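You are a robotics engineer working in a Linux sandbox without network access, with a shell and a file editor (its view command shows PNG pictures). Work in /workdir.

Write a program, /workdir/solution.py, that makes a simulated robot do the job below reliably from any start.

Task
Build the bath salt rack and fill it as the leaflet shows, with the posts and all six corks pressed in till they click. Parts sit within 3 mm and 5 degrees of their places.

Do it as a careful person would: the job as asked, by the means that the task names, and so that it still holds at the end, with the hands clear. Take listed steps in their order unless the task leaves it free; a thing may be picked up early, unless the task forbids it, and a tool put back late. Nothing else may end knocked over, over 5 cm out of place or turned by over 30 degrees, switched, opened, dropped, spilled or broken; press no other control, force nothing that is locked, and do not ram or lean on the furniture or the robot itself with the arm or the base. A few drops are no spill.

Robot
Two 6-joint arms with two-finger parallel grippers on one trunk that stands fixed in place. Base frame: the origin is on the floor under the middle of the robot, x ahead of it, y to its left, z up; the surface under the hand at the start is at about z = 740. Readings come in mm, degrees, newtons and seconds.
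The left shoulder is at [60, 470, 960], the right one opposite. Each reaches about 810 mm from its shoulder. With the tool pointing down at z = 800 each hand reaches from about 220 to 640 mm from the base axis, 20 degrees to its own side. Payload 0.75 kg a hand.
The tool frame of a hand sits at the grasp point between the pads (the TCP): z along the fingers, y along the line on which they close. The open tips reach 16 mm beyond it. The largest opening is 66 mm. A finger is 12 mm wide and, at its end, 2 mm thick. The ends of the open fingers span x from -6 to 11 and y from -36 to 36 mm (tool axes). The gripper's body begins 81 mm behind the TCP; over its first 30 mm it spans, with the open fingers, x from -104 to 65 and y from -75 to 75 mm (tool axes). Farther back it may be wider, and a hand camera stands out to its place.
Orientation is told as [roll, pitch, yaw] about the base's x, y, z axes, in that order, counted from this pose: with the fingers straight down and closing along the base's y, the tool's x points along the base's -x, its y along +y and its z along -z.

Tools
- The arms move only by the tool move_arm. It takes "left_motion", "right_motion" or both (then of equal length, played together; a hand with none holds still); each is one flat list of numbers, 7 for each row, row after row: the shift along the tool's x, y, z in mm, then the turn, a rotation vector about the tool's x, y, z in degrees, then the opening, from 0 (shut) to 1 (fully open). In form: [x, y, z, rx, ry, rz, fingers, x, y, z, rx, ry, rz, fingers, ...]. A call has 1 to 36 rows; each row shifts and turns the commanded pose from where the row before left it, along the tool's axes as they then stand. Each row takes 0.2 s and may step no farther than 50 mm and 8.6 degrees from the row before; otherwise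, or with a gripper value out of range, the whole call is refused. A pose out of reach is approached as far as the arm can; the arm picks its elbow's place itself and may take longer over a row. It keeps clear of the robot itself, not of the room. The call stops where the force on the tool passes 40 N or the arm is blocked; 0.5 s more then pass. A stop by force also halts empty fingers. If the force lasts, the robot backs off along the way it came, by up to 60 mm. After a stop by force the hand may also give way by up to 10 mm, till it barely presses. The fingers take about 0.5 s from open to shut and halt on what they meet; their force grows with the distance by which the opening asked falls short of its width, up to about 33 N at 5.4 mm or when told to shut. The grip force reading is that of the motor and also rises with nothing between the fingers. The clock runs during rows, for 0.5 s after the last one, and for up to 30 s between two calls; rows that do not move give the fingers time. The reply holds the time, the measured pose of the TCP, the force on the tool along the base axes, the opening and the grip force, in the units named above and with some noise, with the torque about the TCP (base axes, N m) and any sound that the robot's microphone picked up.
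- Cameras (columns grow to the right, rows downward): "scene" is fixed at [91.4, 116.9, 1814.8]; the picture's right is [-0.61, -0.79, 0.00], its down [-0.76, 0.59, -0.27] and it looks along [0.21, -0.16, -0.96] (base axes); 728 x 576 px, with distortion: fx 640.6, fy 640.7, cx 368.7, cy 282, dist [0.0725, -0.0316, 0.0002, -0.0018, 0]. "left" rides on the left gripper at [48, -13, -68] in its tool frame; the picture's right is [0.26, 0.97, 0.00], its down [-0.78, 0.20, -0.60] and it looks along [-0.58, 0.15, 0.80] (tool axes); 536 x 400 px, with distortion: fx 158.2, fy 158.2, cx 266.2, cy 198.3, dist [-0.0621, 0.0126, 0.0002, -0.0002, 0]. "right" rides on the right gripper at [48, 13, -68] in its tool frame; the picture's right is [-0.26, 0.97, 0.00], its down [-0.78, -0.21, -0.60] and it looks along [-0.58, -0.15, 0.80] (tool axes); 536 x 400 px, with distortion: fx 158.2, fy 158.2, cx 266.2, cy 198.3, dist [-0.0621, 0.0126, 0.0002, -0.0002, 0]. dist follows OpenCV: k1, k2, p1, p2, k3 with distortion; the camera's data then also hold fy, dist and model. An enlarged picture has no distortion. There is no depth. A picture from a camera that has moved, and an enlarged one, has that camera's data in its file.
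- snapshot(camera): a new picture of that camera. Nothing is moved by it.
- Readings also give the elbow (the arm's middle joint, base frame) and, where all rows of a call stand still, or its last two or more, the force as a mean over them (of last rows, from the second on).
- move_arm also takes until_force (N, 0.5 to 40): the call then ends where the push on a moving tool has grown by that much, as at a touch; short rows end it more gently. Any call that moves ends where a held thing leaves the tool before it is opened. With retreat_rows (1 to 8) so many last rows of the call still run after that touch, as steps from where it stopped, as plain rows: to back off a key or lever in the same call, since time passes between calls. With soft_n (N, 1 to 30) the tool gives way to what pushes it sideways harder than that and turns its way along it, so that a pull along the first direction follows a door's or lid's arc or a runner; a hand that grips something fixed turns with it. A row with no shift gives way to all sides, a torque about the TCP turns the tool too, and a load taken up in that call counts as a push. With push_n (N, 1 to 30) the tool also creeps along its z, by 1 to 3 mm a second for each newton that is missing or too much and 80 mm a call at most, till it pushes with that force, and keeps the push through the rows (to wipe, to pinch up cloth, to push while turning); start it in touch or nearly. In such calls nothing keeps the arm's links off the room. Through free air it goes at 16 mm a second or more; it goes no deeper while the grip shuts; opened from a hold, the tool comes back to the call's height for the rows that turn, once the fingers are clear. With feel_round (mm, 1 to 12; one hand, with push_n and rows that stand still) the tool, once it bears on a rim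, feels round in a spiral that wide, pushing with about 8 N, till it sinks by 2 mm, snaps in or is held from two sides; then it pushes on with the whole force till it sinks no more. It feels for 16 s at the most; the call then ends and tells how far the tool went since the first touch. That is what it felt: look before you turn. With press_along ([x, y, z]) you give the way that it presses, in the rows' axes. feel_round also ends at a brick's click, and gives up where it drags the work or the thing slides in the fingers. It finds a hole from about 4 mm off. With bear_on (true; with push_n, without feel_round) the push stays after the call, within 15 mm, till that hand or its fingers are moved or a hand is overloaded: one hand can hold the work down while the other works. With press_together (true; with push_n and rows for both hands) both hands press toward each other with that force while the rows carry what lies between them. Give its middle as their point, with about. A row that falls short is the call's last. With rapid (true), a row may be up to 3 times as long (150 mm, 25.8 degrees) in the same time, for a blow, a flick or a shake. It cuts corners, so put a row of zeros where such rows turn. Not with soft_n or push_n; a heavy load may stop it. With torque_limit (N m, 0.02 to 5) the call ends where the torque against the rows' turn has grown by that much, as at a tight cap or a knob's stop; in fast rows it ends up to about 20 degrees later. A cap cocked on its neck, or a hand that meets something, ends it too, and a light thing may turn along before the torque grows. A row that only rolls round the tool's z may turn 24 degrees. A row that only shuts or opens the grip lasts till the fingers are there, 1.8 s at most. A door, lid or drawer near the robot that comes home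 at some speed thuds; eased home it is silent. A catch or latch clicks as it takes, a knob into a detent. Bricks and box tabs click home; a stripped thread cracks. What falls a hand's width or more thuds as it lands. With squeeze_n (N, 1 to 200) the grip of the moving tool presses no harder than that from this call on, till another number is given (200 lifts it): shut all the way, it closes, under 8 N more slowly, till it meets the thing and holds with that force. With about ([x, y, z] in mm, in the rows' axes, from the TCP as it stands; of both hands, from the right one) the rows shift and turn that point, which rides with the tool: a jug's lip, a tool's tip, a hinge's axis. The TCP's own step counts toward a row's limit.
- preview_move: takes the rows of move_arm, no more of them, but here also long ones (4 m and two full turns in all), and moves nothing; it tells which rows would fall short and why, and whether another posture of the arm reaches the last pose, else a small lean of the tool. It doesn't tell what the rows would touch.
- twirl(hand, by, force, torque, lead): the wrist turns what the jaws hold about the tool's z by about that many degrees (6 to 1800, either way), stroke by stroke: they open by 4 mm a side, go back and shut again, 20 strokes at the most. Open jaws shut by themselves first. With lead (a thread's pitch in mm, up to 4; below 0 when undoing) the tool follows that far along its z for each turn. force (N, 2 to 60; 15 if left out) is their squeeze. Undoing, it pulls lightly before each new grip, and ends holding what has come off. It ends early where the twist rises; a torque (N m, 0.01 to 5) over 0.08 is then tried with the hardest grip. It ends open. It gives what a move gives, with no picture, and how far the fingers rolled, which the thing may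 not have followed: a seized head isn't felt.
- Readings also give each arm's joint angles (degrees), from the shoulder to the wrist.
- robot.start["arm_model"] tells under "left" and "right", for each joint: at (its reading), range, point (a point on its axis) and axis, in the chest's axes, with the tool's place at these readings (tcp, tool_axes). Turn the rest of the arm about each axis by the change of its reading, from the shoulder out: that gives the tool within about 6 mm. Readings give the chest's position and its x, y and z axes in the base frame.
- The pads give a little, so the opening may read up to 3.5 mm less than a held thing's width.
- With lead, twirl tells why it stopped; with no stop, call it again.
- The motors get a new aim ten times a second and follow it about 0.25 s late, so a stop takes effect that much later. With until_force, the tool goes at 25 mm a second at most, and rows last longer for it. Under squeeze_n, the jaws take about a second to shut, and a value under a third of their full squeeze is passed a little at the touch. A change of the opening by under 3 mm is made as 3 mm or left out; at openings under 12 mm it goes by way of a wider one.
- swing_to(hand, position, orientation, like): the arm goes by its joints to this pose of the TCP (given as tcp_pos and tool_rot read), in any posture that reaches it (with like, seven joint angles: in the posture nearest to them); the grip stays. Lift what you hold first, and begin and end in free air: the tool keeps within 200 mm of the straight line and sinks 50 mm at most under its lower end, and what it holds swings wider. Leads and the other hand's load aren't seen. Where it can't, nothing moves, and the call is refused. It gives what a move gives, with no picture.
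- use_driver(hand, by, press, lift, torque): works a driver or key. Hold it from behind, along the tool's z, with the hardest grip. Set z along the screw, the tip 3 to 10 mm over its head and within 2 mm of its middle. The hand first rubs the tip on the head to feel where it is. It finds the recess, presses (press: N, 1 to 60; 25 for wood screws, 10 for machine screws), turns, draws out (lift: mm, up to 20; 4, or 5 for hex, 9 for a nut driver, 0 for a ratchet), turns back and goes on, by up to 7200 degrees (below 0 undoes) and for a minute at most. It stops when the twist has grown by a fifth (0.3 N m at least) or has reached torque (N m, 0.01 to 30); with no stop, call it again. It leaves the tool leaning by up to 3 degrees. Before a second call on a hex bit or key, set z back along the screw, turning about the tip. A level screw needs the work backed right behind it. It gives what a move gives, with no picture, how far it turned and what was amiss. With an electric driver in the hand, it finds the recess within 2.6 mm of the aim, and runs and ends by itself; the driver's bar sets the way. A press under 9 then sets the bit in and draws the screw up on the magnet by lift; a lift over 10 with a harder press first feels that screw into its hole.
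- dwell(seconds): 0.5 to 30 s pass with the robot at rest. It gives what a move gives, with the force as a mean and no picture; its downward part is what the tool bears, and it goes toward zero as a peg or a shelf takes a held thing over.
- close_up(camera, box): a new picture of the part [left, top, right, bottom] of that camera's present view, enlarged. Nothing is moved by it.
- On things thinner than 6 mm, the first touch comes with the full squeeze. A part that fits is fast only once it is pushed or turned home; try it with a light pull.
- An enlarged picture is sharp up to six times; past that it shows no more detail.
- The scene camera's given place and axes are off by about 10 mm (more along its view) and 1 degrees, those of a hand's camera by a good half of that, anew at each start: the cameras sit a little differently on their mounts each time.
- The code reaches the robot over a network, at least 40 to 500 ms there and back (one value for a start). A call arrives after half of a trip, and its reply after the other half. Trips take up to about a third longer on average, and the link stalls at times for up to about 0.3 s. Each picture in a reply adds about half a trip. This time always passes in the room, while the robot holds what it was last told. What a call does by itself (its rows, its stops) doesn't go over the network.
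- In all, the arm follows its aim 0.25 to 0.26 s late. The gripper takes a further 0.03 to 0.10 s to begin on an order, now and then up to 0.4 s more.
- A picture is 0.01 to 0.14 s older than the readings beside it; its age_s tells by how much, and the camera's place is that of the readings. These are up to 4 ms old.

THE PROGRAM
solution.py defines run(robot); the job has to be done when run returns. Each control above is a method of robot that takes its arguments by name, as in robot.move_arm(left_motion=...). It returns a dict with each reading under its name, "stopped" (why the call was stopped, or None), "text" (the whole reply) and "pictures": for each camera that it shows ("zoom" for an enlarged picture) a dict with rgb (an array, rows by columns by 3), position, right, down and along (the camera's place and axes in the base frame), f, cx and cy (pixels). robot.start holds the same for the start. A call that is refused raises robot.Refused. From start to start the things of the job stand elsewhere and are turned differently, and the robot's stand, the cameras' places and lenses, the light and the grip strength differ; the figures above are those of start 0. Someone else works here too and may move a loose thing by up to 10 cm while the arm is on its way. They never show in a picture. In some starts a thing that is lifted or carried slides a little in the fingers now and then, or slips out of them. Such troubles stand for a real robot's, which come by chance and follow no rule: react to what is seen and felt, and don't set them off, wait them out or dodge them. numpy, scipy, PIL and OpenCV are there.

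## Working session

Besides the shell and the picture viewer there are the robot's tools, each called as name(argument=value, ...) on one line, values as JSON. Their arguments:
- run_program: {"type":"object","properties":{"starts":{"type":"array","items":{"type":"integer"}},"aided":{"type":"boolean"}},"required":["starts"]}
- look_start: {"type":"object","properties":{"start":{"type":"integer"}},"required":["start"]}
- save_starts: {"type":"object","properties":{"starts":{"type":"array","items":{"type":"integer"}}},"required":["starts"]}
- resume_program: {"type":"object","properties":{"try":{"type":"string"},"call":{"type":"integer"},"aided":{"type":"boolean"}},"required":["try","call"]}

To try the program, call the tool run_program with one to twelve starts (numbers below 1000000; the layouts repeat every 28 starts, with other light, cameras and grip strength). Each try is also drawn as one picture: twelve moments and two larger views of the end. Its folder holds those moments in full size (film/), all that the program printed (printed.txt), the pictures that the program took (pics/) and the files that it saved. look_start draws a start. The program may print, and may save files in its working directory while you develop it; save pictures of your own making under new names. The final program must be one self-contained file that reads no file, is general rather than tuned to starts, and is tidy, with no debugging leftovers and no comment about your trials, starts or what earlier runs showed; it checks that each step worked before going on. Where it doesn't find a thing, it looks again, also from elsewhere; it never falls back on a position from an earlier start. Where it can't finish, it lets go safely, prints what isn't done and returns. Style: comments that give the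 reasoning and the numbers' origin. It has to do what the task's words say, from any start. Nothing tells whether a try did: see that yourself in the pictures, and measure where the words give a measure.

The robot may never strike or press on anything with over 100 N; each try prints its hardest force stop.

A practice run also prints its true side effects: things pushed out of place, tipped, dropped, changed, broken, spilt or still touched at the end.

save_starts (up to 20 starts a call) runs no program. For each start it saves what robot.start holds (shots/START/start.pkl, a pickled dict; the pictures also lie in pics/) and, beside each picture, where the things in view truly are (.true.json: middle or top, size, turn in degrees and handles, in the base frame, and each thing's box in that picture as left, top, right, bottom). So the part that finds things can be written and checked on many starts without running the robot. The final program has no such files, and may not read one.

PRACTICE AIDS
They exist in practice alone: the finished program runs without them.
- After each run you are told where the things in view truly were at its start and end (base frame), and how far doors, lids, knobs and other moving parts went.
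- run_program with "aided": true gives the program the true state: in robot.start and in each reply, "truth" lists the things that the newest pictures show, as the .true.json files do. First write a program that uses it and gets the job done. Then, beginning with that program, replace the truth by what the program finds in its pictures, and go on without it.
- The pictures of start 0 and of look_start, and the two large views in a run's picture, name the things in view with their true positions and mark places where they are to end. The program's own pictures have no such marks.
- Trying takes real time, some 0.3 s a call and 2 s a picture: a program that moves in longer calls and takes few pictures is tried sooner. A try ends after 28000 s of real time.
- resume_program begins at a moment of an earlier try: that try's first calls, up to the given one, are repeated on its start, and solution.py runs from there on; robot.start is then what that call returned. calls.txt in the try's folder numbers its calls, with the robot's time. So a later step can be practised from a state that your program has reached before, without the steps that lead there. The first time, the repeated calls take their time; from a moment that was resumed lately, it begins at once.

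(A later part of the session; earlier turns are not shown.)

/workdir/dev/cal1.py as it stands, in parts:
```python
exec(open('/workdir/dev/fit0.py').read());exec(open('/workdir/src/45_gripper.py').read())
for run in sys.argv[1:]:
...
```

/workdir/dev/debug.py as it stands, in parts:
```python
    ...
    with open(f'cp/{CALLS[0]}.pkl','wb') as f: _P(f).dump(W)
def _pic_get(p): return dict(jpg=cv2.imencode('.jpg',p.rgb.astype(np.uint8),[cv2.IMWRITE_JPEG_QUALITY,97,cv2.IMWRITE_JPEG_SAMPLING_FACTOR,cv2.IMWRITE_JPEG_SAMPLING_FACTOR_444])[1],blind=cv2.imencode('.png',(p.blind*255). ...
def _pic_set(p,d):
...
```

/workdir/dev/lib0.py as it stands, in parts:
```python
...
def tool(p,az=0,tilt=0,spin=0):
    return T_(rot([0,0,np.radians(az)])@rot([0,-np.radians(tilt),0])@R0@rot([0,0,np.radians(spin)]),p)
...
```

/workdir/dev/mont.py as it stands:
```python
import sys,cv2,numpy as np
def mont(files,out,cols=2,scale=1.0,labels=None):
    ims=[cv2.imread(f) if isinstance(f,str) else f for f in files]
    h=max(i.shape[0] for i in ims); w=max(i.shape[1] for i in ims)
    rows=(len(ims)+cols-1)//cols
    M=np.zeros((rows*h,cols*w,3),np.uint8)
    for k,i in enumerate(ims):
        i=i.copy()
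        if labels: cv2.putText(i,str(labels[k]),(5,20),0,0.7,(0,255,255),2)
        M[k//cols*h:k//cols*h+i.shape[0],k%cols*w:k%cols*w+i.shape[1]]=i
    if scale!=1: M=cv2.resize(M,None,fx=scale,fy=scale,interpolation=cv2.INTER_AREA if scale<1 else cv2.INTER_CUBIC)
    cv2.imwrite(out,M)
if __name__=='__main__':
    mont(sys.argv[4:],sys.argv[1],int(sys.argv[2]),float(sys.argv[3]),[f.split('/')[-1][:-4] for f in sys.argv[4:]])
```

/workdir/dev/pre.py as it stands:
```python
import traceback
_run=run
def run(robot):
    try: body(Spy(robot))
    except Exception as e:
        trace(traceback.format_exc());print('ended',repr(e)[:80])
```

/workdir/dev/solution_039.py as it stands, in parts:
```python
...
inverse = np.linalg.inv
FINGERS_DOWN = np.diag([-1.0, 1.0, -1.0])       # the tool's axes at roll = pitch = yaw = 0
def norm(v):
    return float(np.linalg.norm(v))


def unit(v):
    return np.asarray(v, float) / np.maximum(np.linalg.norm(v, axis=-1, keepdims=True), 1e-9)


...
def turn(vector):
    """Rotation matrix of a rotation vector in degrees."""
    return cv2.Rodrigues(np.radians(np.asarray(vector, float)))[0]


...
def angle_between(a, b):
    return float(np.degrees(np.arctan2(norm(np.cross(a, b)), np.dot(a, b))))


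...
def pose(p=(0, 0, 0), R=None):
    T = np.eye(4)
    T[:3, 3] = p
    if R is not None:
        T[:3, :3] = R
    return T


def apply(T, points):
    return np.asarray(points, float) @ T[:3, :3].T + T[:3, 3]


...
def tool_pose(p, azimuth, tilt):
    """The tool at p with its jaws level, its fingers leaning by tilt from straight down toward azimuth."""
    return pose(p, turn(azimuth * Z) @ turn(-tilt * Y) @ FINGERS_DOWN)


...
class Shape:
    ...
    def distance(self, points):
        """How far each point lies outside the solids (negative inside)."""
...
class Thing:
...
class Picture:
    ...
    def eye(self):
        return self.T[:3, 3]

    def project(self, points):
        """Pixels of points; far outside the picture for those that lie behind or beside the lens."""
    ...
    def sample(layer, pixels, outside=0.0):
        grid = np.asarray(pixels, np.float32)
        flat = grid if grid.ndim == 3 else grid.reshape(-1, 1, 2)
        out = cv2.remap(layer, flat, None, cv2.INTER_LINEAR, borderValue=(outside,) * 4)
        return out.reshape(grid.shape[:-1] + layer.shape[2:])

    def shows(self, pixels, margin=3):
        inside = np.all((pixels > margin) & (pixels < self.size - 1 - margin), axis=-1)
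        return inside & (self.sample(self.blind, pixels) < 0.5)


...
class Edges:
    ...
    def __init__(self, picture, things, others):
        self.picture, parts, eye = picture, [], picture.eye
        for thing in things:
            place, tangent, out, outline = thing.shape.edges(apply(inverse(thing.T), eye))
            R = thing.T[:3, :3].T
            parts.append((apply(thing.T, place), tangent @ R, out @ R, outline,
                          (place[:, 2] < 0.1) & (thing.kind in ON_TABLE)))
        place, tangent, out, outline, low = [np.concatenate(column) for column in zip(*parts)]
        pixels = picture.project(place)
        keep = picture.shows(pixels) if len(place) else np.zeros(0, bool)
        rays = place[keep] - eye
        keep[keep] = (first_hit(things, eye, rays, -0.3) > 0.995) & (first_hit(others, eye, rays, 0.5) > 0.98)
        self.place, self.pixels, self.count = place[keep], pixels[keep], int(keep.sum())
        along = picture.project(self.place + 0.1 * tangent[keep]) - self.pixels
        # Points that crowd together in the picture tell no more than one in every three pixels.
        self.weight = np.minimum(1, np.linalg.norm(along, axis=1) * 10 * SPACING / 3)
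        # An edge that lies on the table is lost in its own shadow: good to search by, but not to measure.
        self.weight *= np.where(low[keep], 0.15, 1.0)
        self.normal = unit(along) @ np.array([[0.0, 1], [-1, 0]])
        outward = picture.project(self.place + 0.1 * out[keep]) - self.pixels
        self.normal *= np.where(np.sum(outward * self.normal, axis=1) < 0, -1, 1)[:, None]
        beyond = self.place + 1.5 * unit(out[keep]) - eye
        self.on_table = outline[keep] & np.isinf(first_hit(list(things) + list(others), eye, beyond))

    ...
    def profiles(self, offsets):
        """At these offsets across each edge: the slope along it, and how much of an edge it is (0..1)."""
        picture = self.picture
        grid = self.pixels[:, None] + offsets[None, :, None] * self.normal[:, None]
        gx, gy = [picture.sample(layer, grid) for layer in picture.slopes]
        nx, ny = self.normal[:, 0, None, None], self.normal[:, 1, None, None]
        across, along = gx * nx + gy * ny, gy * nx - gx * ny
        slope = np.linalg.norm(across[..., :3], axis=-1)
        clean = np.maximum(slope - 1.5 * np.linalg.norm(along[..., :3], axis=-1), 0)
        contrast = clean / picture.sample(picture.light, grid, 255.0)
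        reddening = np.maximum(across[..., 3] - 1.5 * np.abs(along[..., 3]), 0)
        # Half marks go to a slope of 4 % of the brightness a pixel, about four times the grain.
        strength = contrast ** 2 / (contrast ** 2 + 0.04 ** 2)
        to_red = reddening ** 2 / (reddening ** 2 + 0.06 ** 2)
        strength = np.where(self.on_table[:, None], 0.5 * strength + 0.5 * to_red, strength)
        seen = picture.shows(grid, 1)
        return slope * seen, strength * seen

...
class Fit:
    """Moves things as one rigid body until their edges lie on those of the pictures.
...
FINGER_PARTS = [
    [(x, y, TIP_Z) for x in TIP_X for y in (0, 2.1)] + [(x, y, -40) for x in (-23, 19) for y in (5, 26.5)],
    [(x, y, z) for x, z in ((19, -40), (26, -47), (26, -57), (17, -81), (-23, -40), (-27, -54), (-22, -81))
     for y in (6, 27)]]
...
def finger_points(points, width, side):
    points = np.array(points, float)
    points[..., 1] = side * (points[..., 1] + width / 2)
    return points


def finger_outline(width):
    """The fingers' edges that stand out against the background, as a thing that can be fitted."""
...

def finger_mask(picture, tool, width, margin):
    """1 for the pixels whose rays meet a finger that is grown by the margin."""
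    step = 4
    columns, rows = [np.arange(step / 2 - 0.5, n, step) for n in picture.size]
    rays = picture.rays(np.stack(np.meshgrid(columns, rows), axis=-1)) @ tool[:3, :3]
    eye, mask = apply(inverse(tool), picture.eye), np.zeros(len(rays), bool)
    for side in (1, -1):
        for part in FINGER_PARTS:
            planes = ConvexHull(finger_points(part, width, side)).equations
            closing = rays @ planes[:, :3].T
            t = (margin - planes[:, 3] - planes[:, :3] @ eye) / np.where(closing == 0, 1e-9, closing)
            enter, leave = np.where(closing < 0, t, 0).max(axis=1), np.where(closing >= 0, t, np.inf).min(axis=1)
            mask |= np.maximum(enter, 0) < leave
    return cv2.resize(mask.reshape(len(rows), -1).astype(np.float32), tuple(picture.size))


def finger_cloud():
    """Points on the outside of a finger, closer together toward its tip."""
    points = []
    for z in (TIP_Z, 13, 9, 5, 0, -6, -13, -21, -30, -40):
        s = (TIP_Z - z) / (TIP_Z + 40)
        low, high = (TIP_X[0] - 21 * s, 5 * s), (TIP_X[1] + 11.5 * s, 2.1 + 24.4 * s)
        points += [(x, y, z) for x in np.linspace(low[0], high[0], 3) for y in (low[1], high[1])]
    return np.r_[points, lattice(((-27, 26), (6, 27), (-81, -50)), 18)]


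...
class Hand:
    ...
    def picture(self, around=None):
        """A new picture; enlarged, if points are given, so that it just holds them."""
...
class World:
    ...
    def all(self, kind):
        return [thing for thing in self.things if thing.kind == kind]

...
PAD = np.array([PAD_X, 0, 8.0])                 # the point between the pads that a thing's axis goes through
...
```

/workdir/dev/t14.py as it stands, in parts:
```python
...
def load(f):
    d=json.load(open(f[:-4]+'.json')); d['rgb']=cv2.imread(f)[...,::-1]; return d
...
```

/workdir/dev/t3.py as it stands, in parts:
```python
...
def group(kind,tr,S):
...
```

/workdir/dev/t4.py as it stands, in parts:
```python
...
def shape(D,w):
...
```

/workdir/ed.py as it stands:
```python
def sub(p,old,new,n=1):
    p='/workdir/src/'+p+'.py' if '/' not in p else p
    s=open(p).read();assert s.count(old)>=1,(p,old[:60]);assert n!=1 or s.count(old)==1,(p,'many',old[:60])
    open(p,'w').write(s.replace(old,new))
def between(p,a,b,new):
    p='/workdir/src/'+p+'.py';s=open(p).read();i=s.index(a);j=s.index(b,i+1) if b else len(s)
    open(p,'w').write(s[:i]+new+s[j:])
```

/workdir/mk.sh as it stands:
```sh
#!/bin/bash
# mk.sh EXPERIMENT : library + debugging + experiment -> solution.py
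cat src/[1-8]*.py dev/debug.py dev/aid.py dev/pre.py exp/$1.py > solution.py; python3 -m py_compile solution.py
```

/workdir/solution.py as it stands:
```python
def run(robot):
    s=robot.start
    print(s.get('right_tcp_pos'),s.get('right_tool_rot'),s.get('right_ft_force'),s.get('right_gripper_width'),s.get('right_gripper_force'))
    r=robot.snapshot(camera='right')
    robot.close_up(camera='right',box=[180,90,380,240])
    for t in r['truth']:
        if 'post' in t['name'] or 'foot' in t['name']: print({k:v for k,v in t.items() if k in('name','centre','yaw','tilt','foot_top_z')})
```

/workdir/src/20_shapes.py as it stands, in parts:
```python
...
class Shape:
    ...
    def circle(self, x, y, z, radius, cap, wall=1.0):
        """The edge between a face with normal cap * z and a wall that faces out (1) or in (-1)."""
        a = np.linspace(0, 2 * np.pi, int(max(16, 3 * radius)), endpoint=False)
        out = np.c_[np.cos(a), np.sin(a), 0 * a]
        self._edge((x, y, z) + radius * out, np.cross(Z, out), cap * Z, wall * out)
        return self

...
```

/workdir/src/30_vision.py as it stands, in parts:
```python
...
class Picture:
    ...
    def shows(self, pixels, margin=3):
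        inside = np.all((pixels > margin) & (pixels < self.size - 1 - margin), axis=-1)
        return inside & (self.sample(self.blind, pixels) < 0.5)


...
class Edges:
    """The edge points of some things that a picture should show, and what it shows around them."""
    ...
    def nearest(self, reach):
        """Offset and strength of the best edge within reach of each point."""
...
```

```bash
cd /workdir && python3 dev/final.py && cd runs/040_start176/pics && ls ../../041_start176/pics/*.png; python3 - <<'EOF'
import json,numpy as np
np.set_printoptions(precision=1,suppress=True)
for n in ['175_zoom','188_zoom','192_zoom','196_zoom','210_zoom']:
    d=json.load(open(n+'.json'));print(n,np.array(d['position']),np.array(d['along'])*100,round(d['f']))
EOF
python3 /workdir/dev/mont.py /tmp/m.png 3 0.9 175_zoom.png 188_zoom.png 192_zoom.png 196_zoom.png $(ls ../../041_start176/pics/*zoom.png | tail -1) 154_zoom.png
```

```text
2355 lines; longer than 125: 0 max 120
../../041_start176/pics/202_right.png
../../041_start176/pics/203_zoom.png
175_zoom [ 403.6 -218.3  873.3] [ 25.5  75.4 -60.6] 251
188_zoom [ 404.6 -223.9  844.3] [ 21.8  74.4 -63.2] 263
192_zoom [ 438.3 -216.3  874.4] [-14.2  69.7 -70.3] 242
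196_zoom [ 436.3 -206.1  877.1] [-11.   60.2 -79.1] 241
210_zoom [ 437.9 -222.4  841.5] [-11.5  59.7 -79.4] 241
```

View /tmp/m.png

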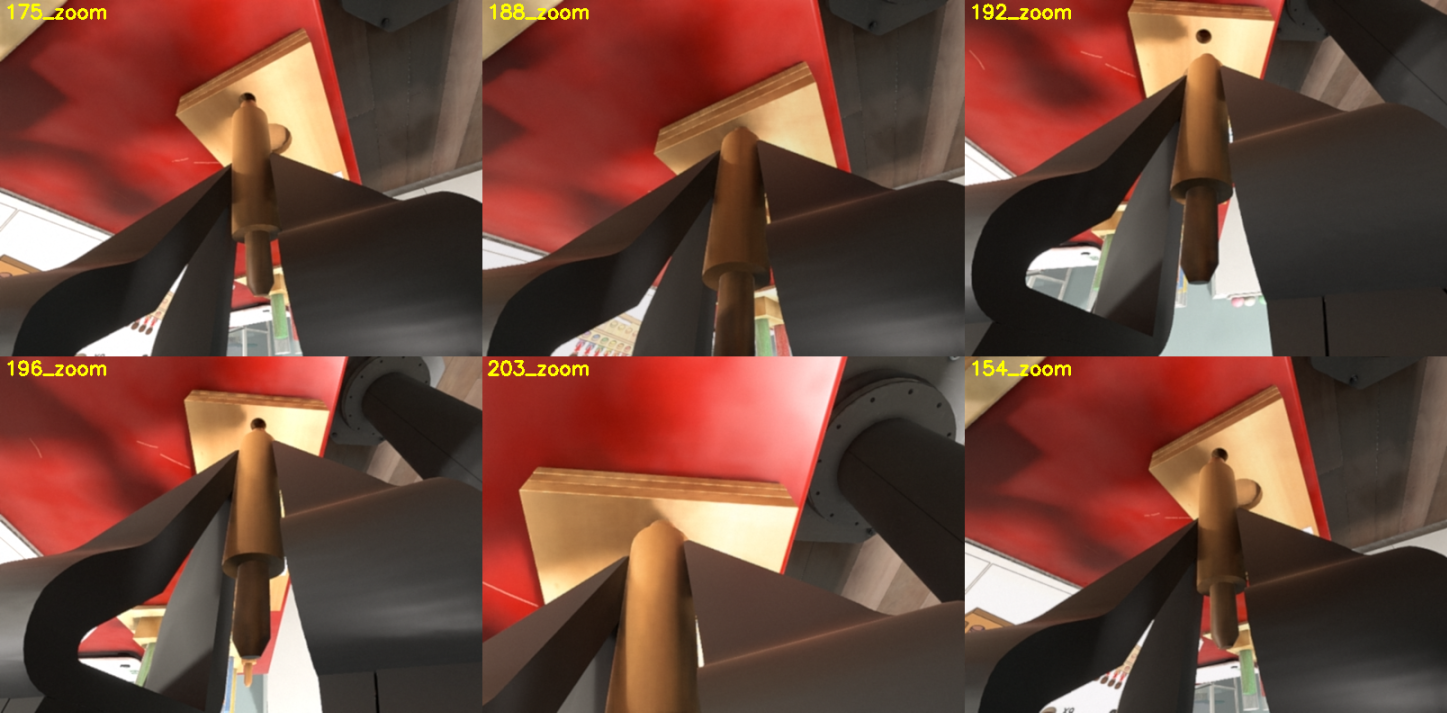

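```bash
cd /workdir && python3 dev/mont.py /tmp/m.png 3 1.0 runs/040_start176/pics/152_right.png runs/040_start176/pics/193_right.png runs/041_start176/pics/202_right.png; sed -n 143,158p runs/040_start176/calls.txt | tr '\n' ';'; cat dev/sl1.py | head -20
```

```text
143 306.6 s close_up;144 311.1 s move_arm;145 312.7 s move_arm;146 314.7 s move_arm;147 316.3 s move_arm;148 317.8 s move_arm;149 319.2 s move_arm;150 320.6 s move_arm;151 322.0 s move_arm;152 323.4 s move_arm;153 324.8 s move_arm;154 325.9 s move_arm;155 325.9 s close_up;156 330.4 s move_arm;157 331.6 s move_arm;158 334.0 s move_arm;import re,glob,sys,numpy as np
np.set_printoptions(suppress=True,precision=1)
def vecs(l): return [np.array([float(x) for x in m.split()]) for m in re.findall(r'\[([-\d\.\se]+)\]',l)[1:]]
for f in sorted(sum([glob.glob(f'runs/{r}_*/log.txt') for r in sys.argv[1:]],[])):
    out=[];prev=None;k=0
    for l in open(f):
        if ' width ' in l: k=0
        if ' refine ' in l: 
            last=l if not(prev and 'refine' in prev and 'tube' in l and 'cork' in prev) else last
        if re.search(r'\]\s+at \[',l):
            v=vecs(last)[0];name=last.split('refine')[1].split('0.')[0].split('1.')[0].strip()
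            if abs(v[2])>3.0 or abs(v[4])>(8 if 'cork' in name else 3): out.append(f"{l.split()[0]}{name}#{k} z{v[2]} sw{v[4]}")
            k+=1
        prev=l
    print(f[5:-8],'; '.join(out))
```

View /tmp/m.png

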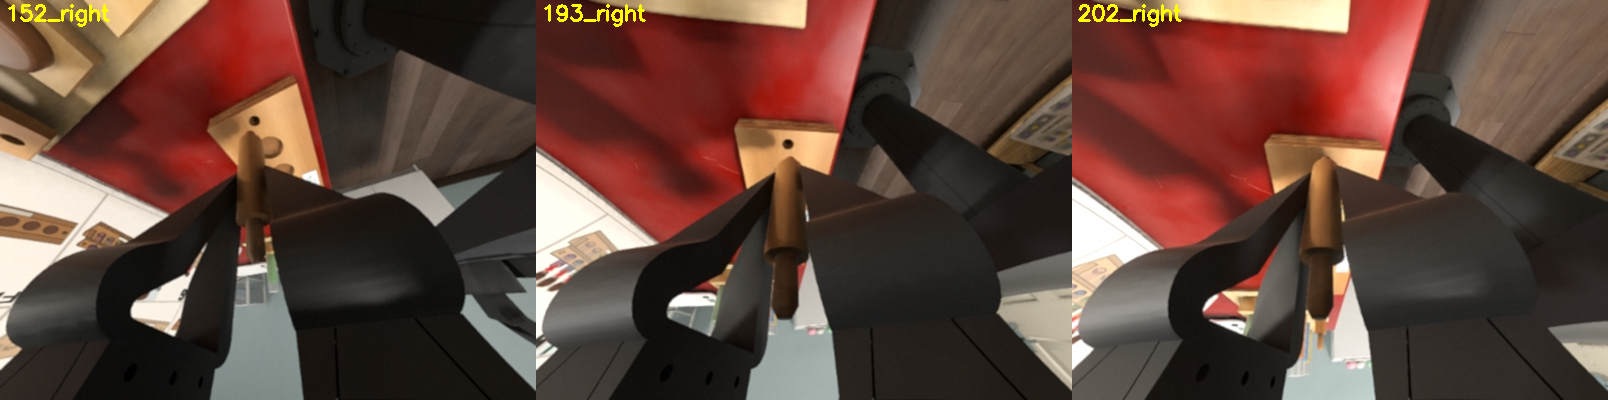

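```bash
cd /workdir && cat dev/ld.py; cat runs/040_start176/pics/175_zoom.json; ls runs/040_start176/pics/*.png | head -12 | xargs -n1 basename | tr '\n' ' '; ls runs/040_start176/pics | grep -v "png\|json" | head; ls runs/037_start148/rec | head -5; ls dev
```

```text
import pickle,time,sys,glob,os
exec(open('/workdir/solution.py').read().replace("LOG=open('log.txt','w')","LOG=sys.stdout"))
class Rb: pass
def cp(run,n): return restore(Rb(),run,n)
{"position": [403.6, -218.3, 873.3], "right": [-0.934, 0.3542, 0.0471], "down": [0.25, 0.5536, 0.7944], "along": [0.2553, 0.7537, -0.6056], "f": 250.9, "cx": 303.4, "cy": 221.9, "age_s": 0.036}000_left.png 000_right.png 000_scene.png 004_left.png 005_zoom.png 006_right.png 007_zoom.png 011_left.png 014_zoom.png 016_zoom.png 020_right.png 023_zoom.png 0038_examine.pkl
0042_examine.pkl
0054_examine.pkl
0058_examine.pkl
0071_watch.pkl
70_old.py
aid.py
c1.py
cal1.py
cal2.py
debug.py
ent.py
ent3.py
ent4.py
final.py
fit0.py
fr1.py
ld.py
leaf.py
left_m.png
lib0.py
lib1.py
m0.png
m1.png
mont.py
pk.py
pr.py
pre.py
rect.py
right_m.png
rv.py
settle.py
sl1.py
solution_039.py
st1.py
st2.py
sv.py
t1.py
t10.py
t11.py
t12.py
t13.py
t14.py
t15.py
t16.py
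t17.py
t17b.py
t18.py
t19.py
t2.py
t20.py
t21.py
t22.py
t23.py
t24.py
t3.py
t30.py
t31.py
t32.py
t33.py
t4.py
t5.py
t6.py
t7.py
t8.py
t9.py
```

```bash
cd /workdir && cat > dev/inhand.py <<'EOF'
"""offline: match of a held post vs slide, in the tool frame"""
import json,sys,pickle
exec(open('/workdir/dev/solution_039.py').read())
np.set_printoptions(precision=2,suppress=True,linewidth=200)
def load(run,n):
    d=json.load(open(f'/workdir/runs/{run}/pics/{n}.json'));d['rgb']=cv2.imread(f'/workdir/runs/{run}/pics/{n}.png')[...,::-1];return Picture(d)
st=pickle.load(open('/workdir/shots/0/start.pkl','rb'))
def given(side):
    r,p,y=st[side+'_tool_rot'];T=pose(st[side+'_tcp_pos'],turn(y*Z)@turn(p*Y)@turn(r*X)@FINGERS_DOWN);return inverse(T)@Picture(st['pictures'][side]).T
def mount(run,names,side='right'):
    G=given(side);ps=[load(run,n) for n in names]
    for p in ps: p.T=G
    sp=np.kron(np.eye(2),G[:3,:3])*[5,5,10,.35,.35,.35]
    f=max((Fit(ps,[finger_outline(66)],[],G[:3,3],sp) for _ in range(16)),key=lambda f:f.match)
    print('mount',f.match,f.spread@f.state);return inverse(f.move)@G
if __name__=='__main__':
    run='040_start176';M=mount(run,['006_right','007_zoom'])
    for names in (['151_zoom'],['154_zoom'],['175_zoom'],['188_zoom'],['192_zoom'],['196_zoom']):
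        ps=[load(run,n) for n in names]
        for p in ps: p.T=M;p.blind=finger_mask(p,np.eye(4),14.4,1.5)
        print(names);out=[]
        for h in np.arange(12,56,3.5):
            best=None
            for lean in (0,10,20):
                t=Thing('post',inverse(tool_pose(h*Z,0,lean)@pose(-PAD)))
                axes=np.kron(np.eye(2),np.c_[np.cross(Y,t.axis),Y,t.axis])
                f=Fit(ps,[t],[],PAD,axes*[1,.4,1.5,.8,4,.5])
                r=(f.match,f.count,apply(inverse(t.T),PAD)[2],angle_between(t.axis,-Z))
                best=max(best or r,r)
            out.append('%.0f>%.1f/%.0f m%.2f n%d'%(h,best[2],best[3],best[0],best[1]))
        print('  ',' | '.join(out))
EOF
python3 dev/inhand.py
```

```text
mount 0.9430379746835443 [ 4.03 -6.31 -3.18  0.02  0.06 -0.06]
['151_zoom']
   12>12.1/0 m0.08 n12 | 16>15.4/0 m0.08 n13 | 19>18.1/4 m0.07 n14 | 22>23.1/17 m0.14 n29 | 26>26.0/10 m0.22 n18 | 30>29.5/20 m0.27 n30 | 33>33.1/20 m0.31 n35 | 36>36.4/19 m0.35 n40 | 40>40.7/21 m0.52 n46 | 44>42.4/21 m0.60 n48 | 47>47.3/16 m0.72 n43 | 50>49.9/15 m0.74 n46 | 54>53.3/13 m0.61 n51
['154_zoom']
   12>12.1/1 m0.08 n12 | 16>15.5/20 m0.16 n19 | 19>18.6/19 m0.20 n20 | 22>22.6/20 m0.13 n23 | 26>26.0/20 m0.14 n28 | 30>30.4/19 m0.32 n31 | 33>32.9/19 m0.32 n34 | 36>36.4/19 m0.42 n38 | 40>41.9/21 m0.44 n48 | 44>44.0/20 m0.56 n50 | 47>46.7/18 m0.63 n51 | 50>50.0/14 m0.55 n47 | 54>53.4/13 m0.57 n51
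['175_zoom']
   12>12.0/20 m0.18 n17 | 16>15.5/20 m0.12 n17 | 19>19.0/21 m0.15 n20 | 22>22.9/20 m0.24 n25 | 26>26.0/20 m0.23 n26 | 30>30.3/21 m0.34 n32 | 33>33.0/21 m0.32 n34 | 36>36.5/21 m0.32 n37 | 40>42.9/21 m0.55 n49 | 44>43.6/22 m0.61 n49 | 47>44.2/23 m0.53 n49 | 50>50.5/13 m0.60 n48 | 54>53.5/12 m0.62 n50
['188_zoom']
   12>12.0/10 m0.07 n14 | 16>15.5/20 m0.12 n17 | 19>19.1/20 m0.09 n22 | 22>22.4/9 m0.43 n14 | 26>25.9/1 m0.53 n15 | 30>29.4/0 m0.21 n19 | 33>32.9/1 m0.26 n23 | 36>36.2/7 m0.21 n33 | 40>40.7/1 m0.20 n30 | 44>43.6/1 m0.27 n33 | 47>47.0/3 m0.12 n42 | 50>50.4/2 m0.20 n39 | 54>54.1/2 m0.10 n49
['192_zoom']
   12>12.0/12 m0.10 n21 | 16>15.6/20 m0.11 n19 | 19>19.1/20 m0.10 n20 | 22>23.8/3 m0.58 n19 | 26>25.7/5 m0.55 n20 | 30>29.4/0 m0.41 n17 | 33>32.7/2 m0.26 n19 | 36>36.2/17 m0.24 n38 | 40>40.0/3 m0.13 n30 | 44>43.6/1 m0.11 n26 | 47>46.9/2 m0.18 n33 | 50>50.4/3 m0.27 n39 | 54>53.9/4 m0.18 n43
['196_zoom']
   12>12.3/11 m0.13 n15 | 16>15.5/11 m0.12 n16 | 19>22.4/7 m0.35 n22 | 22>22.3/9 m0.26 n19 | 26>24.4/6 m0.33 n21 | 30>28.0/13 m0.29 n28 | 33>32.7/2 m0.21 n24 | 36>37.1/24 m0.12 n42 | 40>39.3/5 m0.11 n27 | 44>43.3/0 m0.21 n32 | 47>46.1/0 m0.24 n33 | 50>51.0/4 m0.29 n44 | 54>54.2/3 m0.34 n48
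```

```bash
cd /workdir && cat > /tmp/ov.py <<'EOF'
import sys;sys.path.insert(0,'/workdir/dev')
from inhand import *
def overlay(pic,things,f,s=1.6):
    im=pic.rgb[...,::-1].copy();im[...,0]+=50*pic.blind
    im=cv2.resize(np.clip(im*1.3,0,255).astype(np.uint8),None,fx=s,fy=s,interpolation=cv2.INTER_CUBIC)
    b=pic.blind;pic.blind=0*b;e=Edges(pic,things,[]);o,st=e.nearest(1.5);pic.blind=b
    for p,a,c,m in zip(e.pixels,o,st,pic.shows(e.pixels)):
        cv2.circle(im,tuple(int(v) for v in ((p+.5)*s-.5)*4),6 if m else 3,(0,255,0) if c>.25 and abs(a)<1 else (0,0,255),-1,cv2.LINE_AA,2)
    cv2.imwrite(f,im[:,int(130*s):int(400*s)])
if __name__=='__main__':
  run='040_start176';M=mount(run,['006_right','007_zoom'])
  for i,(n,h,l) in enumerate([('175_zoom',43.6,22),('175_zoom',53.5,12),('196_zoom',23.8,3)]):
    p=load(run,n);p.T=M;p.blind=finger_mask(p,np.eye(4),14.4,1.5)
    t=Thing('post',inverse(tool_pose(h*Z,0,l)@pose(-PAD)));axes=np.kron(np.eye(2),np.c_[np.cross(Y,t.axis),Y,t.axis])
    f=Fit([p],[t],[],PAD,axes*[1,.4,1.5,.8,4,.5]);print(f.match,apply(inverse(t.T),PAD),t.axis)
    overlay(p,[t],f'/tmp/o{i}.png')
EOF
python3 /tmp/ov.py && python3 dev/mont.py /tmp/m.png 3 1.0 /tmp/o0.png /tmp/o1.png /tmp/o2.png
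```

```text
mount 0.9430379746835443 [ 4.03 -6.31 -3.18  0.02  0.06 -0.06]
0.5510204081632653 [ 0.17  0.15 43.75] [-0.38  0.   -0.92]
0.6326530612244898 [ 0.53  0.52 53.02] [-0.21  0.02 -0.98]
0.45454545454545453 [-0.52 -0.14 25.11] [-0.11  0.01 -0.99]
```

View /tmp/m.png

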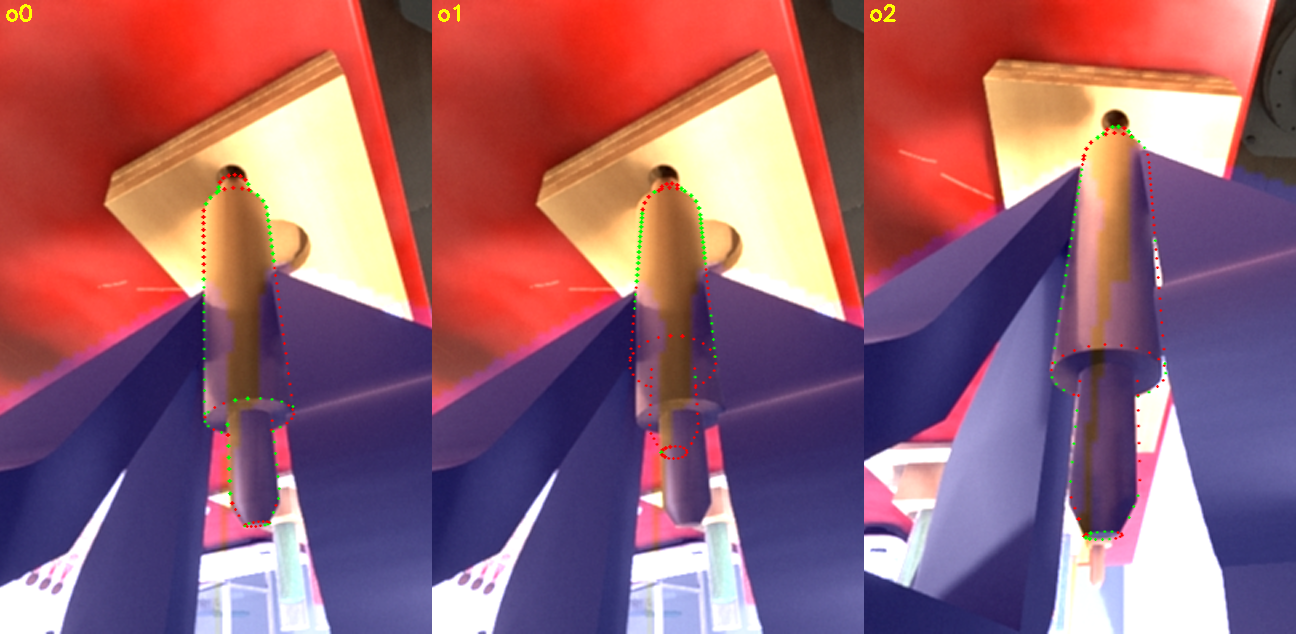

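```bash
cd /workdir && python3 - <<'EOF'
import glob,re,collections
for kind in ('post','cork'):
    c=collections.Counter()
    for f in glob.glob('runs/03[678]_*/log.txt'):
        cur=None;L=open(f).read().split('\n')
        for i,l in enumerate(L):
            m=re.search(r'enter (\w+)',l)
            if m: cur=m.group(1)
            if 'heard: snap' in l and cur==kind:
                m=re.search(r'press (\d+)',L[i+1]);c[int(m.group(1)) if m else 0]+=1
    print(kind,sorted(c.items()))
EOF
grep -n "blind" src/*.py dev/debug.py | cut -c1-170; ls runs/03[678]_*/rec/*watch.pkl | wc -l; nproc
```

```text
post [(7, 1), (10, 56), (13, 5)]
cork [(0, 3), (7, 5), (10, 9), (13, 22), (16, 80), (19, 51), (22, 6)]
src/30_vision.py:14:        self.blind = np.zeros(self.rgb.shape[:2], np.float32)   # 1 where the fingers are
src/30_vision.py:52:        return inside & (self.sample(self.blind, pixels) < 0.5)
src/35_search.py:159:        mask = ((self.head > 0.2) & (picture.blind < 0.1)).astype(np.uint8)
src/50_hand.py:259:        picture.blind = finger_mask(picture, self.T, self.width, 1.5)
src/50_hand.py:268:            picture.T, picture.blind = self.given_mount, 0 * picture.blind
src/60_world.py:146:        lens.blind = finger_mask(lens, T, hand.width, 1.5)
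dev/debug.py:36:def _pic_get(p): return dict(jpg=cv2.imencode('.jpg',p.rgb.astype(np.uint8),[cv2.IMWRITE_JPEG_QUALITY,97,cv2.IMWRITE_JPEG_SAMPLING_FACTOR,cv2.IMWRITE_JPEG
dev/debug.py:40:    p.blind=cv2.imdecode(d['blind'],0).astype(np.float32)/255
973
2
```

```bash
cd /workdir && cat > /tmp/e1.py <<'EOF'
import sys; sys.path.insert(0,'/workdir')
from ed import *
sub('30_vision',"""        self.blind = np.zeros(self.rgb.shape[:2], np.float32)   # 1 where the fingers are
""","""        self.blind = np.zeros(self.rgb.shape[:2], np.float32)   # 1 where the fingers are
        self.blind_from = self.blind                            # the distance at which they begin there
""")
sub('30_vision',"""    def shows(self, pixels, margin=3):
        inside = np.all((pixels > margin) & (pixels < self.size - 1 - margin), axis=-1)
        return inside & (self.sample(self.blind, pixels) < 0.5)
""",'''    def shows(self, pixels, margin=3, distance=np.inf):
        """Whether what lies at that distance in these pixels is in the picture, and not behind a finger."""
        inside = np.all((pixels > margin) & (pixels < self.size - 1 - margin), axis=-1)
        return inside & ((self.sample(self.blind, pixels) < 0.5) | (distance < self.sample(self.blind_from, pixels)))
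''')
sub('30_vision',"""        pixels = picture.project(place)
        keep = picture.shows(pixels) if len(place) else np.zeros(0, bool)
""","""        pixels, distance = picture.project(place), np.linalg.norm(place - eye, axis=1)
        keep = picture.shows(pixels, distance=distance) if len(place) else np.zeros(0, bool)
""")
sub('30_vision',"""        self.place, self.pixels, self.count = place[keep], pixels[keep], int(keep.sum())
""","""        self.place, self.pixels, self.distance, self.count = place[keep], pixels[keep], distance[keep], int(keep.sum())
""")
sub('30_vision',"seen = picture.shows(grid, 1)","seen = picture.shows(grid, 1, self.distance[:, None])")
between('45_gripper','def finger_mask(','def finger_cloud','''def mask_fingers(picture, tool, width):
    """Marks in a picture the pixels whose rays meet a finger, grown by 1.5 mm, and how far off they meet it."""
    step = 4
    columns, rows = [np.arange(step / 2 - 0.5, n, step) for n in picture.size]
    rays = unit(picture.rays(np.stack(np.meshgrid(columns, rows), axis=-1))) @ tool[:3, :3]
    eye, first = apply(inverse(tool), picture.eye), np.full(len(rays), 1e3)
    for side in (1, -1):
        for part in FINGER_PARTS:
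            planes = ConvexHull(finger_points(part, width, side)).equations
            closing = rays @ planes[:, :3].T
            t = (1.5 - planes[:, 3] - planes[:, :3] @ eye) / np.where(closing == 0, 1e-9, closing)
            enter, leave = np.where(closing < 0, t, 0).max(axis=1), np.where(closing >= 0, t, np.inf).min(axis=1)
            first = np.where(enter < leave, np.minimum(first, enter), first)
    first = first.reshape(len(rows), -1).astype(np.float32)
    picture.blind = cv2.resize((first < 1e3).astype(np.float32), tuple(picture.size))
    picture.blind_from = cv2.resize(cv2.erode(first, np.ones((3, 3))), tuple(picture.size))


''')
sub('50_hand',"picture.blind = finger_mask(picture, self.T, self.width, 1.5)","mask_fingers(picture, self.T, self.width)")
sub('60_world',"lens.blind = finger_mask(lens, T, hand.width, 1.5)","mask_fingers(lens, T, hand.width)")
sub('/workdir/dev/debug.py',"p.blind=cv2.imdecode(d['blind'],0).astype(np.float32)/255","p.blind=cv2.imdecode(d['blind'],0).astype(np.float32)/255\n    if 'from' in d: p.blind_from=cv2.imdecode(d['from'],0).astype(np.float32)")
sub('/workdir/dev/debug.py',"T=p.T,focal=p.focal","**{'from':cv2.imencode('.png',np.minimum(p.blind_from,255).astype(np.uint8))[1]},T=p.T,focal=p.focal")
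EOF
python3 /tmp/e1.py && ./mk.sh full && sed -i "s#exec(open('/workdir/dev/solution_039.py').read())#exec(open('/workdir/solution.py').read().replace(\"LOG=open('log.txt','w')\",'LOG=sys.stdout'))#; s#p.blind=finger_mask(p,np.eye(4),14.4,1.5)#mask_fingers(p,np.eye(4),14.4)#" dev/inhand.py && python3 dev/inhand.py
```

```text
mount 0.9430379746835443 [ 4.03 -6.31 -3.18  0.02  0.06 -0.06]
['151_zoom']
   12>12.3/20 m0.25 n37 | 16>12.5/21 m0.14 n33 | 19>18.5/6 m0.15 n40 | 22>22.5/6 m0.15 n41 | 26>27.4/5 m0.20 n49 | 30>28.9/9 m0.26 n53 | 33>34.9/4 m0.26 n53 | 36>38.3/4 m0.29 n58 | 40>40.7/21 m0.49 n51 | 44>43.9/19 m0.58 n55 | 47>46.4/18 m0.68 n53 | 50>50.0/15 m0.64 n58 | 54>52.7/14 m0.57 n60
['154_zoom']
   12>12.5/14 m0.24 n37 | 16>17.3/19 m0.25 n35 | 19>19.0/14 m0.21 n38 | 22>22.3/6 m0.20 n41 | 26>26.1/8 m0.16 n45 | 30>30.2/22 m0.28 n43 | 33>32.9/22 m0.30 n44 | 36>37.7/18 m0.39 n51 | 40>40.4/16 m0.45 n55 | 44>43.9/17 m0.52 n54 | 47>46.7/18 m0.57 n54 | 50>49.8/14 m0.52 n58 | 54>53.7/13 m0.48 n63
['175_zoom']
   12>12.1/13 m0.24 n37 | 16>16.3/22 m0.26 n35 | 19>18.9/22 m0.24 n35 | 22>22.4/21 m0.29 n37 | 26>27.2/17 m0.24 n46 | 30>30.3/21 m0.30 n44 | 33>32.6/22 m0.28 n46 | 36>37.1/5 m0.29 n55 | 40>41.5/16 m0.56 n54 | 44>43.6/22 m0.63 n54 | 47>46.8/20 m0.59 n56 | 50>50.1/15 m0.54 n56 | 54>53.4/12 m0.50 n64
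['188_zoom']
   12>12.0/6 m0.28 n40 | 16>15.6/6 m0.33 n40 | 19>22.1/3 m0.47 n43 | 22>24.0/6 m0.64 n44 | 26>25.2/7 m0.74 n43 | 30>29.2/6 m0.38 n52 | 33>33.5/7 m0.32 n53 | 36>36.4/7 m0.29 n56 | 40>39.9/4 m0.20 n59 | 44>44.2/8 m0.17 n59 | 47>46.4/7 m0.17 n60 | 50>50.6/2 m0.17 n63 | 54>53.8/3 m0.13 n62
['192_zoom']
   12>12.1/6 m0.38 n47 | 16>15.6/6 m0.38 n47 | 19>19.8/5 m0.34 n52 | 22>24.9/7 m0.59 n51 | 26>25.2/7 m0.56 n50 | 30>29.2/4 m0.45 n51 | 33>32.9/8 m0.22 n49 | 36>36.2/8 m0.20 n54 | 40>40.5/4 m0.22 n55 | 44>44.2/7 m0.17 n54 | 47>48.4/8 m0.16 n58 | 50>50.5/3 m0.17 n63 | 54>53.9/4 m0.22 n67
['196_zoom']
   12>12.1/6 m0.37 n43 | 16>15.8/6 m0.44 n43 | 19>22.7/8 m0.50 n51 | 22>24.0/6 m0.52 n52 | 26>25.4/8 m0.54 n51 | 30>27.3/12 m0.38 n49 | 33>32.8/8 m0.25 n51 | 36>36.4/7 m0.20 n56 | 40>41.0/2 m0.16 n54 | 44>44.5/4 m0.24 n62 | 47>46.1/0 m0.19 n58 | 50>50.6/5 m0.17 n64 | 54>54.2/3 m0.25 n70
```

```bash
cd /workdir && cat > dev/ov.py <<'EOF'
import sys;sys.path.insert(0,'/workdir/dev')
from inhand import *
def overlay(pic,things,f,s=1.6,x=(130,400)):
    im=pic.rgb[...,::-1].copy()
    im=cv2.resize(np.clip(255*(im/255)**.7,0,255).astype(np.uint8),None,fx=s,fy=s,interpolation=cv2.INTER_CUBIC)
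    b=pic.blind;pic.blind=0*b;e=Edges(pic,things,[]);o,st=e.nearest(1.5);pic.blind=b
    for p,a,c,m in zip(e.pixels,o,st,pic.shows(e.pixels,3,e.distance)):
        cv2.circle(im,tuple(int(v) for v in ((p+.5)*s-.5)*4),7 if m else 3,((0,255,0) if c>.25 and abs(a)<1 else (0,0,255)) if m else (255,255,0),-1,cv2.LINE_AA,2)
    cv2.imwrite(f,im[:,int(x[0]*s):int(x[1]*s)])
if __name__=='__main__':
  run='040_start176';M=mount(run,['006_right','007_zoom'])
  for i,(n,h,l) in enumerate([('154_zoom',46,19),('175_zoom',43.6,22),('175_zoom',50,15),('196_zoom',25,8)]):
    p=load(run,n);p.T=M;mask_fingers(p,np.eye(4),14.4)
    t=Thing('post',inverse(tool_pose(h*Z,0,l)@pose(-PAD)));axes=np.kron(np.eye(2),np.c_[np.cross(Y,t.axis),Y,t.axis])
    f=Fit([p],[t],[],PAD,axes*[1,.4,1.5,.8,4,.5]);print(f.match,apply(inverse(t.T),PAD),t.axis)
    overlay(p,[t],f'/tmp/o{i}.png',2.0,(190,360))
EOF
python3 dev/ov.py && python3 dev/mont.py /tmp/m.png 4 1.0 /tmp/o[0-3].png
```

```text
mount 0.9430379746835443 [ 4.03 -6.31 -3.18  0.02  0.06 -0.06]
0.5555555555555556 [ 0.13  0.31 44.39] [-0.35 -0.   -0.94]
0.5849056603773585 [ 0.22  0.16 43.67] [-0.38  0.   -0.92]
0.41818181818181815 [ 0.04  0.28 49.83] [-0.29  0.01 -0.96]
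0.48 [-0.01  0.04 25.34] [-0.14  0.01 -0.99]
```

View /tmp/m.png

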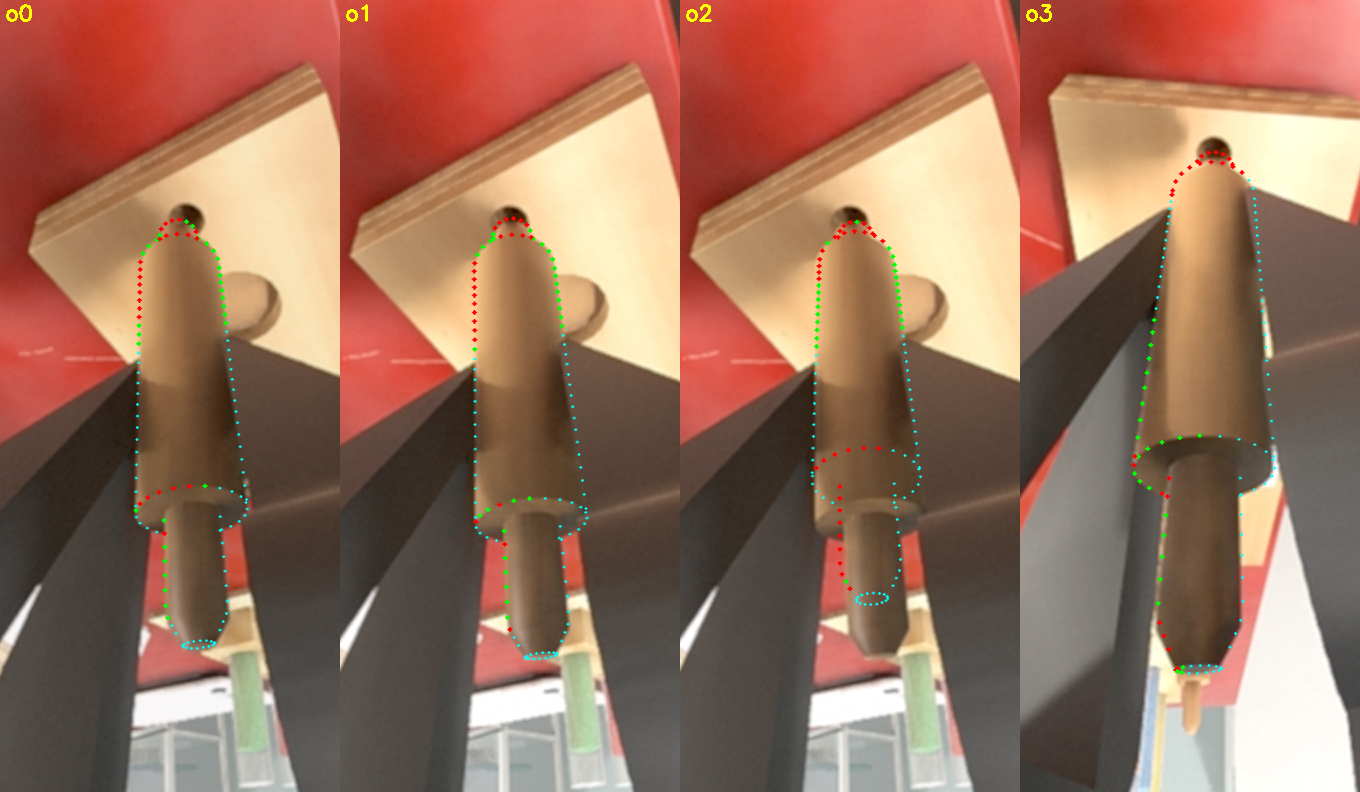

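```bash
cd /workdir && cat > /tmp/e2.py <<'EOF'
import sys; sys.path.insert(0,'/workdir')
from ed import *
between('45_gripper','def mask_fingers(','def finger_cloud','''def finger_hit(eye, rays, width, grow):
    """For each ray in the tool frame, the distance at which it first meets a finger, or infinity."""
    first = np.full(len(rays), np.inf)
    for side in (1, -1):
        for part in FINGER_PARTS:
            planes = ConvexHull(finger_points(part, width, side)).equations
            closing = rays @ planes[:, :3].T
            t = (grow - planes[:, 3] - planes[:, :3] @ eye) / np.where(closing == 0, 1e-9, closing)
            enter, leave = np.where(closing < 0, t, 0).max(axis=1), np.where(closing >= 0, t, np.inf).min(axis=1)
            first = np.where(enter < leave, np.minimum(first, enter), first)
    return first


def mask_fingers(picture, tool, width):
    """Marks in a picture what the fingers hide.

    What lies beyond them is left out with a margin of 1.5 mm.  So near the lens that margin would take
    in the end of a held post as well, which alone tells how far up it sits; there is none for that.
    """
    step = 4
    columns, rows = [np.arange(step / 2 - 0.5, n, step) for n in picture.size]
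    rays = unit(picture.rays(np.stack(np.meshgrid(columns, rows), axis=-1))) @ tool[:3, :3]
    eye = apply(inverse(tool), picture.eye)
    layers = finger_hit(eye, rays, width, 1.5) < np.inf, np.minimum(finger_hit(eye, rays, width, 0), norm(eye))
    picture.blind, picture.blind_from = [cv2.resize(layer.reshape(len(rows), -1).astype(np.float32), tuple(picture.size))
                                         for layer in layers]


''')
EOF
python3 /tmp/e2.py && ./mk.sh full && python3 dev/inhand.py | cut -c1-400 && python3 dev/ov.py && python3 dev/mont.py /tmp/m.png 4 1.0 /tmp/o[0-3].png
```

```text
mount 0.9430379746835443 [ 4.03 -6.31 -3.18  0.02  0.06 -0.06]
['151_zoom']
   12>10.9/13 m0.40 n43 | 16>12.4/21 m0.37 n42 | 19>20.1/18 m0.28 n50 | 22>22.2/5 m0.25 n55 | 26>27.4/4 m0.25 n69 | 30>30.2/19 m0.41 n72 | 33>30.2/20 m0.41 n72 | 36>39.3/18 m0.35 n79 | 40>42.2/16 m0.45 n82 | 44>43.8/19 m0.56 n86 | 47>43.9/19 m0.58 n84 | 50>50.2/15 m0.51 n89 | 54>53.4/14 m0.43 n90
['154_zoom']
   12>13.5/19 m0.29 n48 | 16>16.1/14 m0.31 n49 | 19>19.0/14 m0.31 n48 | 22>21.4/18 m0.24 n49 | 26>22.8/23 m0.27 n51 | 30>30.3/22 m0.28 n63 | 33>36.7/24 m0.30 n70 | 36>36.1/19 m0.37 n75 | 40>40.0/15 m0.50 n78 | 44>43.9/20 m0.55 n84 | 47>44.3/20 m0.58 n84 | 50>50.4/15 m0.42 n88 | 54>53.3/15 m0.32 n88
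['175_zoom']
   12>12.0/20 m0.32 n37 | 16>17.8/19 m0.39 n48 | 19>18.3/21 m0.34 n47 | 22>21.5/21 m0.35 n51 | 26>22.7/22 m0.34 n53 | 30>28.2/18 m0.32 n57 | 33>36.6/19 m0.39 n71 | 36>36.8/20 m0.39 n71 | 40>41.5/16 m0.51 n79 | 44>43.4/22 m0.55 n84 | 47>44.0/23 m0.58 n83 | 50>51.0/19 m0.36 n87 | 54>54.0/14 m0.36 n91
['188_zoom']
   12>12.0/6 m0.33 n48 | 16>15.5/6 m0.40 n50 | 19>19.2/7 m0.52 n56 | 22>24.7/7 m0.72 n58 | 26>25.3/7 m0.68 n59 | 30>25.7/8 m0.67 n60 | 33>33.6/7 m0.29 n83 | 36>35.7/7 m0.21 n84 | 40>40.8/3 m0.16 n81 | 44>45.9/7 m0.20 n89 | 47>46.5/7 m0.20 n89 | 50>50.4/2 m0.11 n82 | 54>53.9/2 m0.14 n80
['192_zoom']
   12>12.1/6 m0.37 n62 | 16>15.6/6 m0.39 n64 | 19>20.9/8 m0.35 n79 | 22>25.3/7 m0.59 n80 | 26>24.6/6 m0.60 n78 | 30>25.4/8 m0.62 n80 | 33>32.2/23 m0.21 n65 | 36>36.3/8 m0.21 n84 | 40>40.5/5 m0.19 n81 | 44>46.6/9 m0.20 n92 | 47>47.1/9 m0.21 n91 | 50>49.2/9 m0.20 n89 | 54>53.8/4 m0.15 n79
['196_zoom']
   12>12.1/6 m0.38 n53 | 16>15.7/6 m0.43 n54 | 19>18.7/8 m0.41 n76 | 22>25.3/7 m0.67 n79 | 26>25.4/7 m0.65 n79 | 30>25.4/8 m0.61 n76 | 33>32.5/8 m0.27 n79 | 36>36.2/7 m0.21 n85 | 40>40.0/21 m0.19 n74 | 44>44.8/4 m0.21 n82 | 47>46.3/0 m0.22 n81 | 50>48.0/11 m0.15 n92 | 54>53.7/4 m0.21 n85
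mount 0.9430379746835443 [ 4.03 -6.31 -3.18  0.02  0.06 -0.06]
0.5883162857852612 [ 0.49  0.2  44.05] [-0.34  0.   -0.94]
0.5546657690386385 [ 0.54  0.08 43.41] [-0.37  0.   -0.93]
0.38636363636363635 [-0.21  0.17 49.87] [-0.3   0.02 -0.96]
0.65 [-0.57  0.04 25.39] [-0.13 -0.   -0.99]
```

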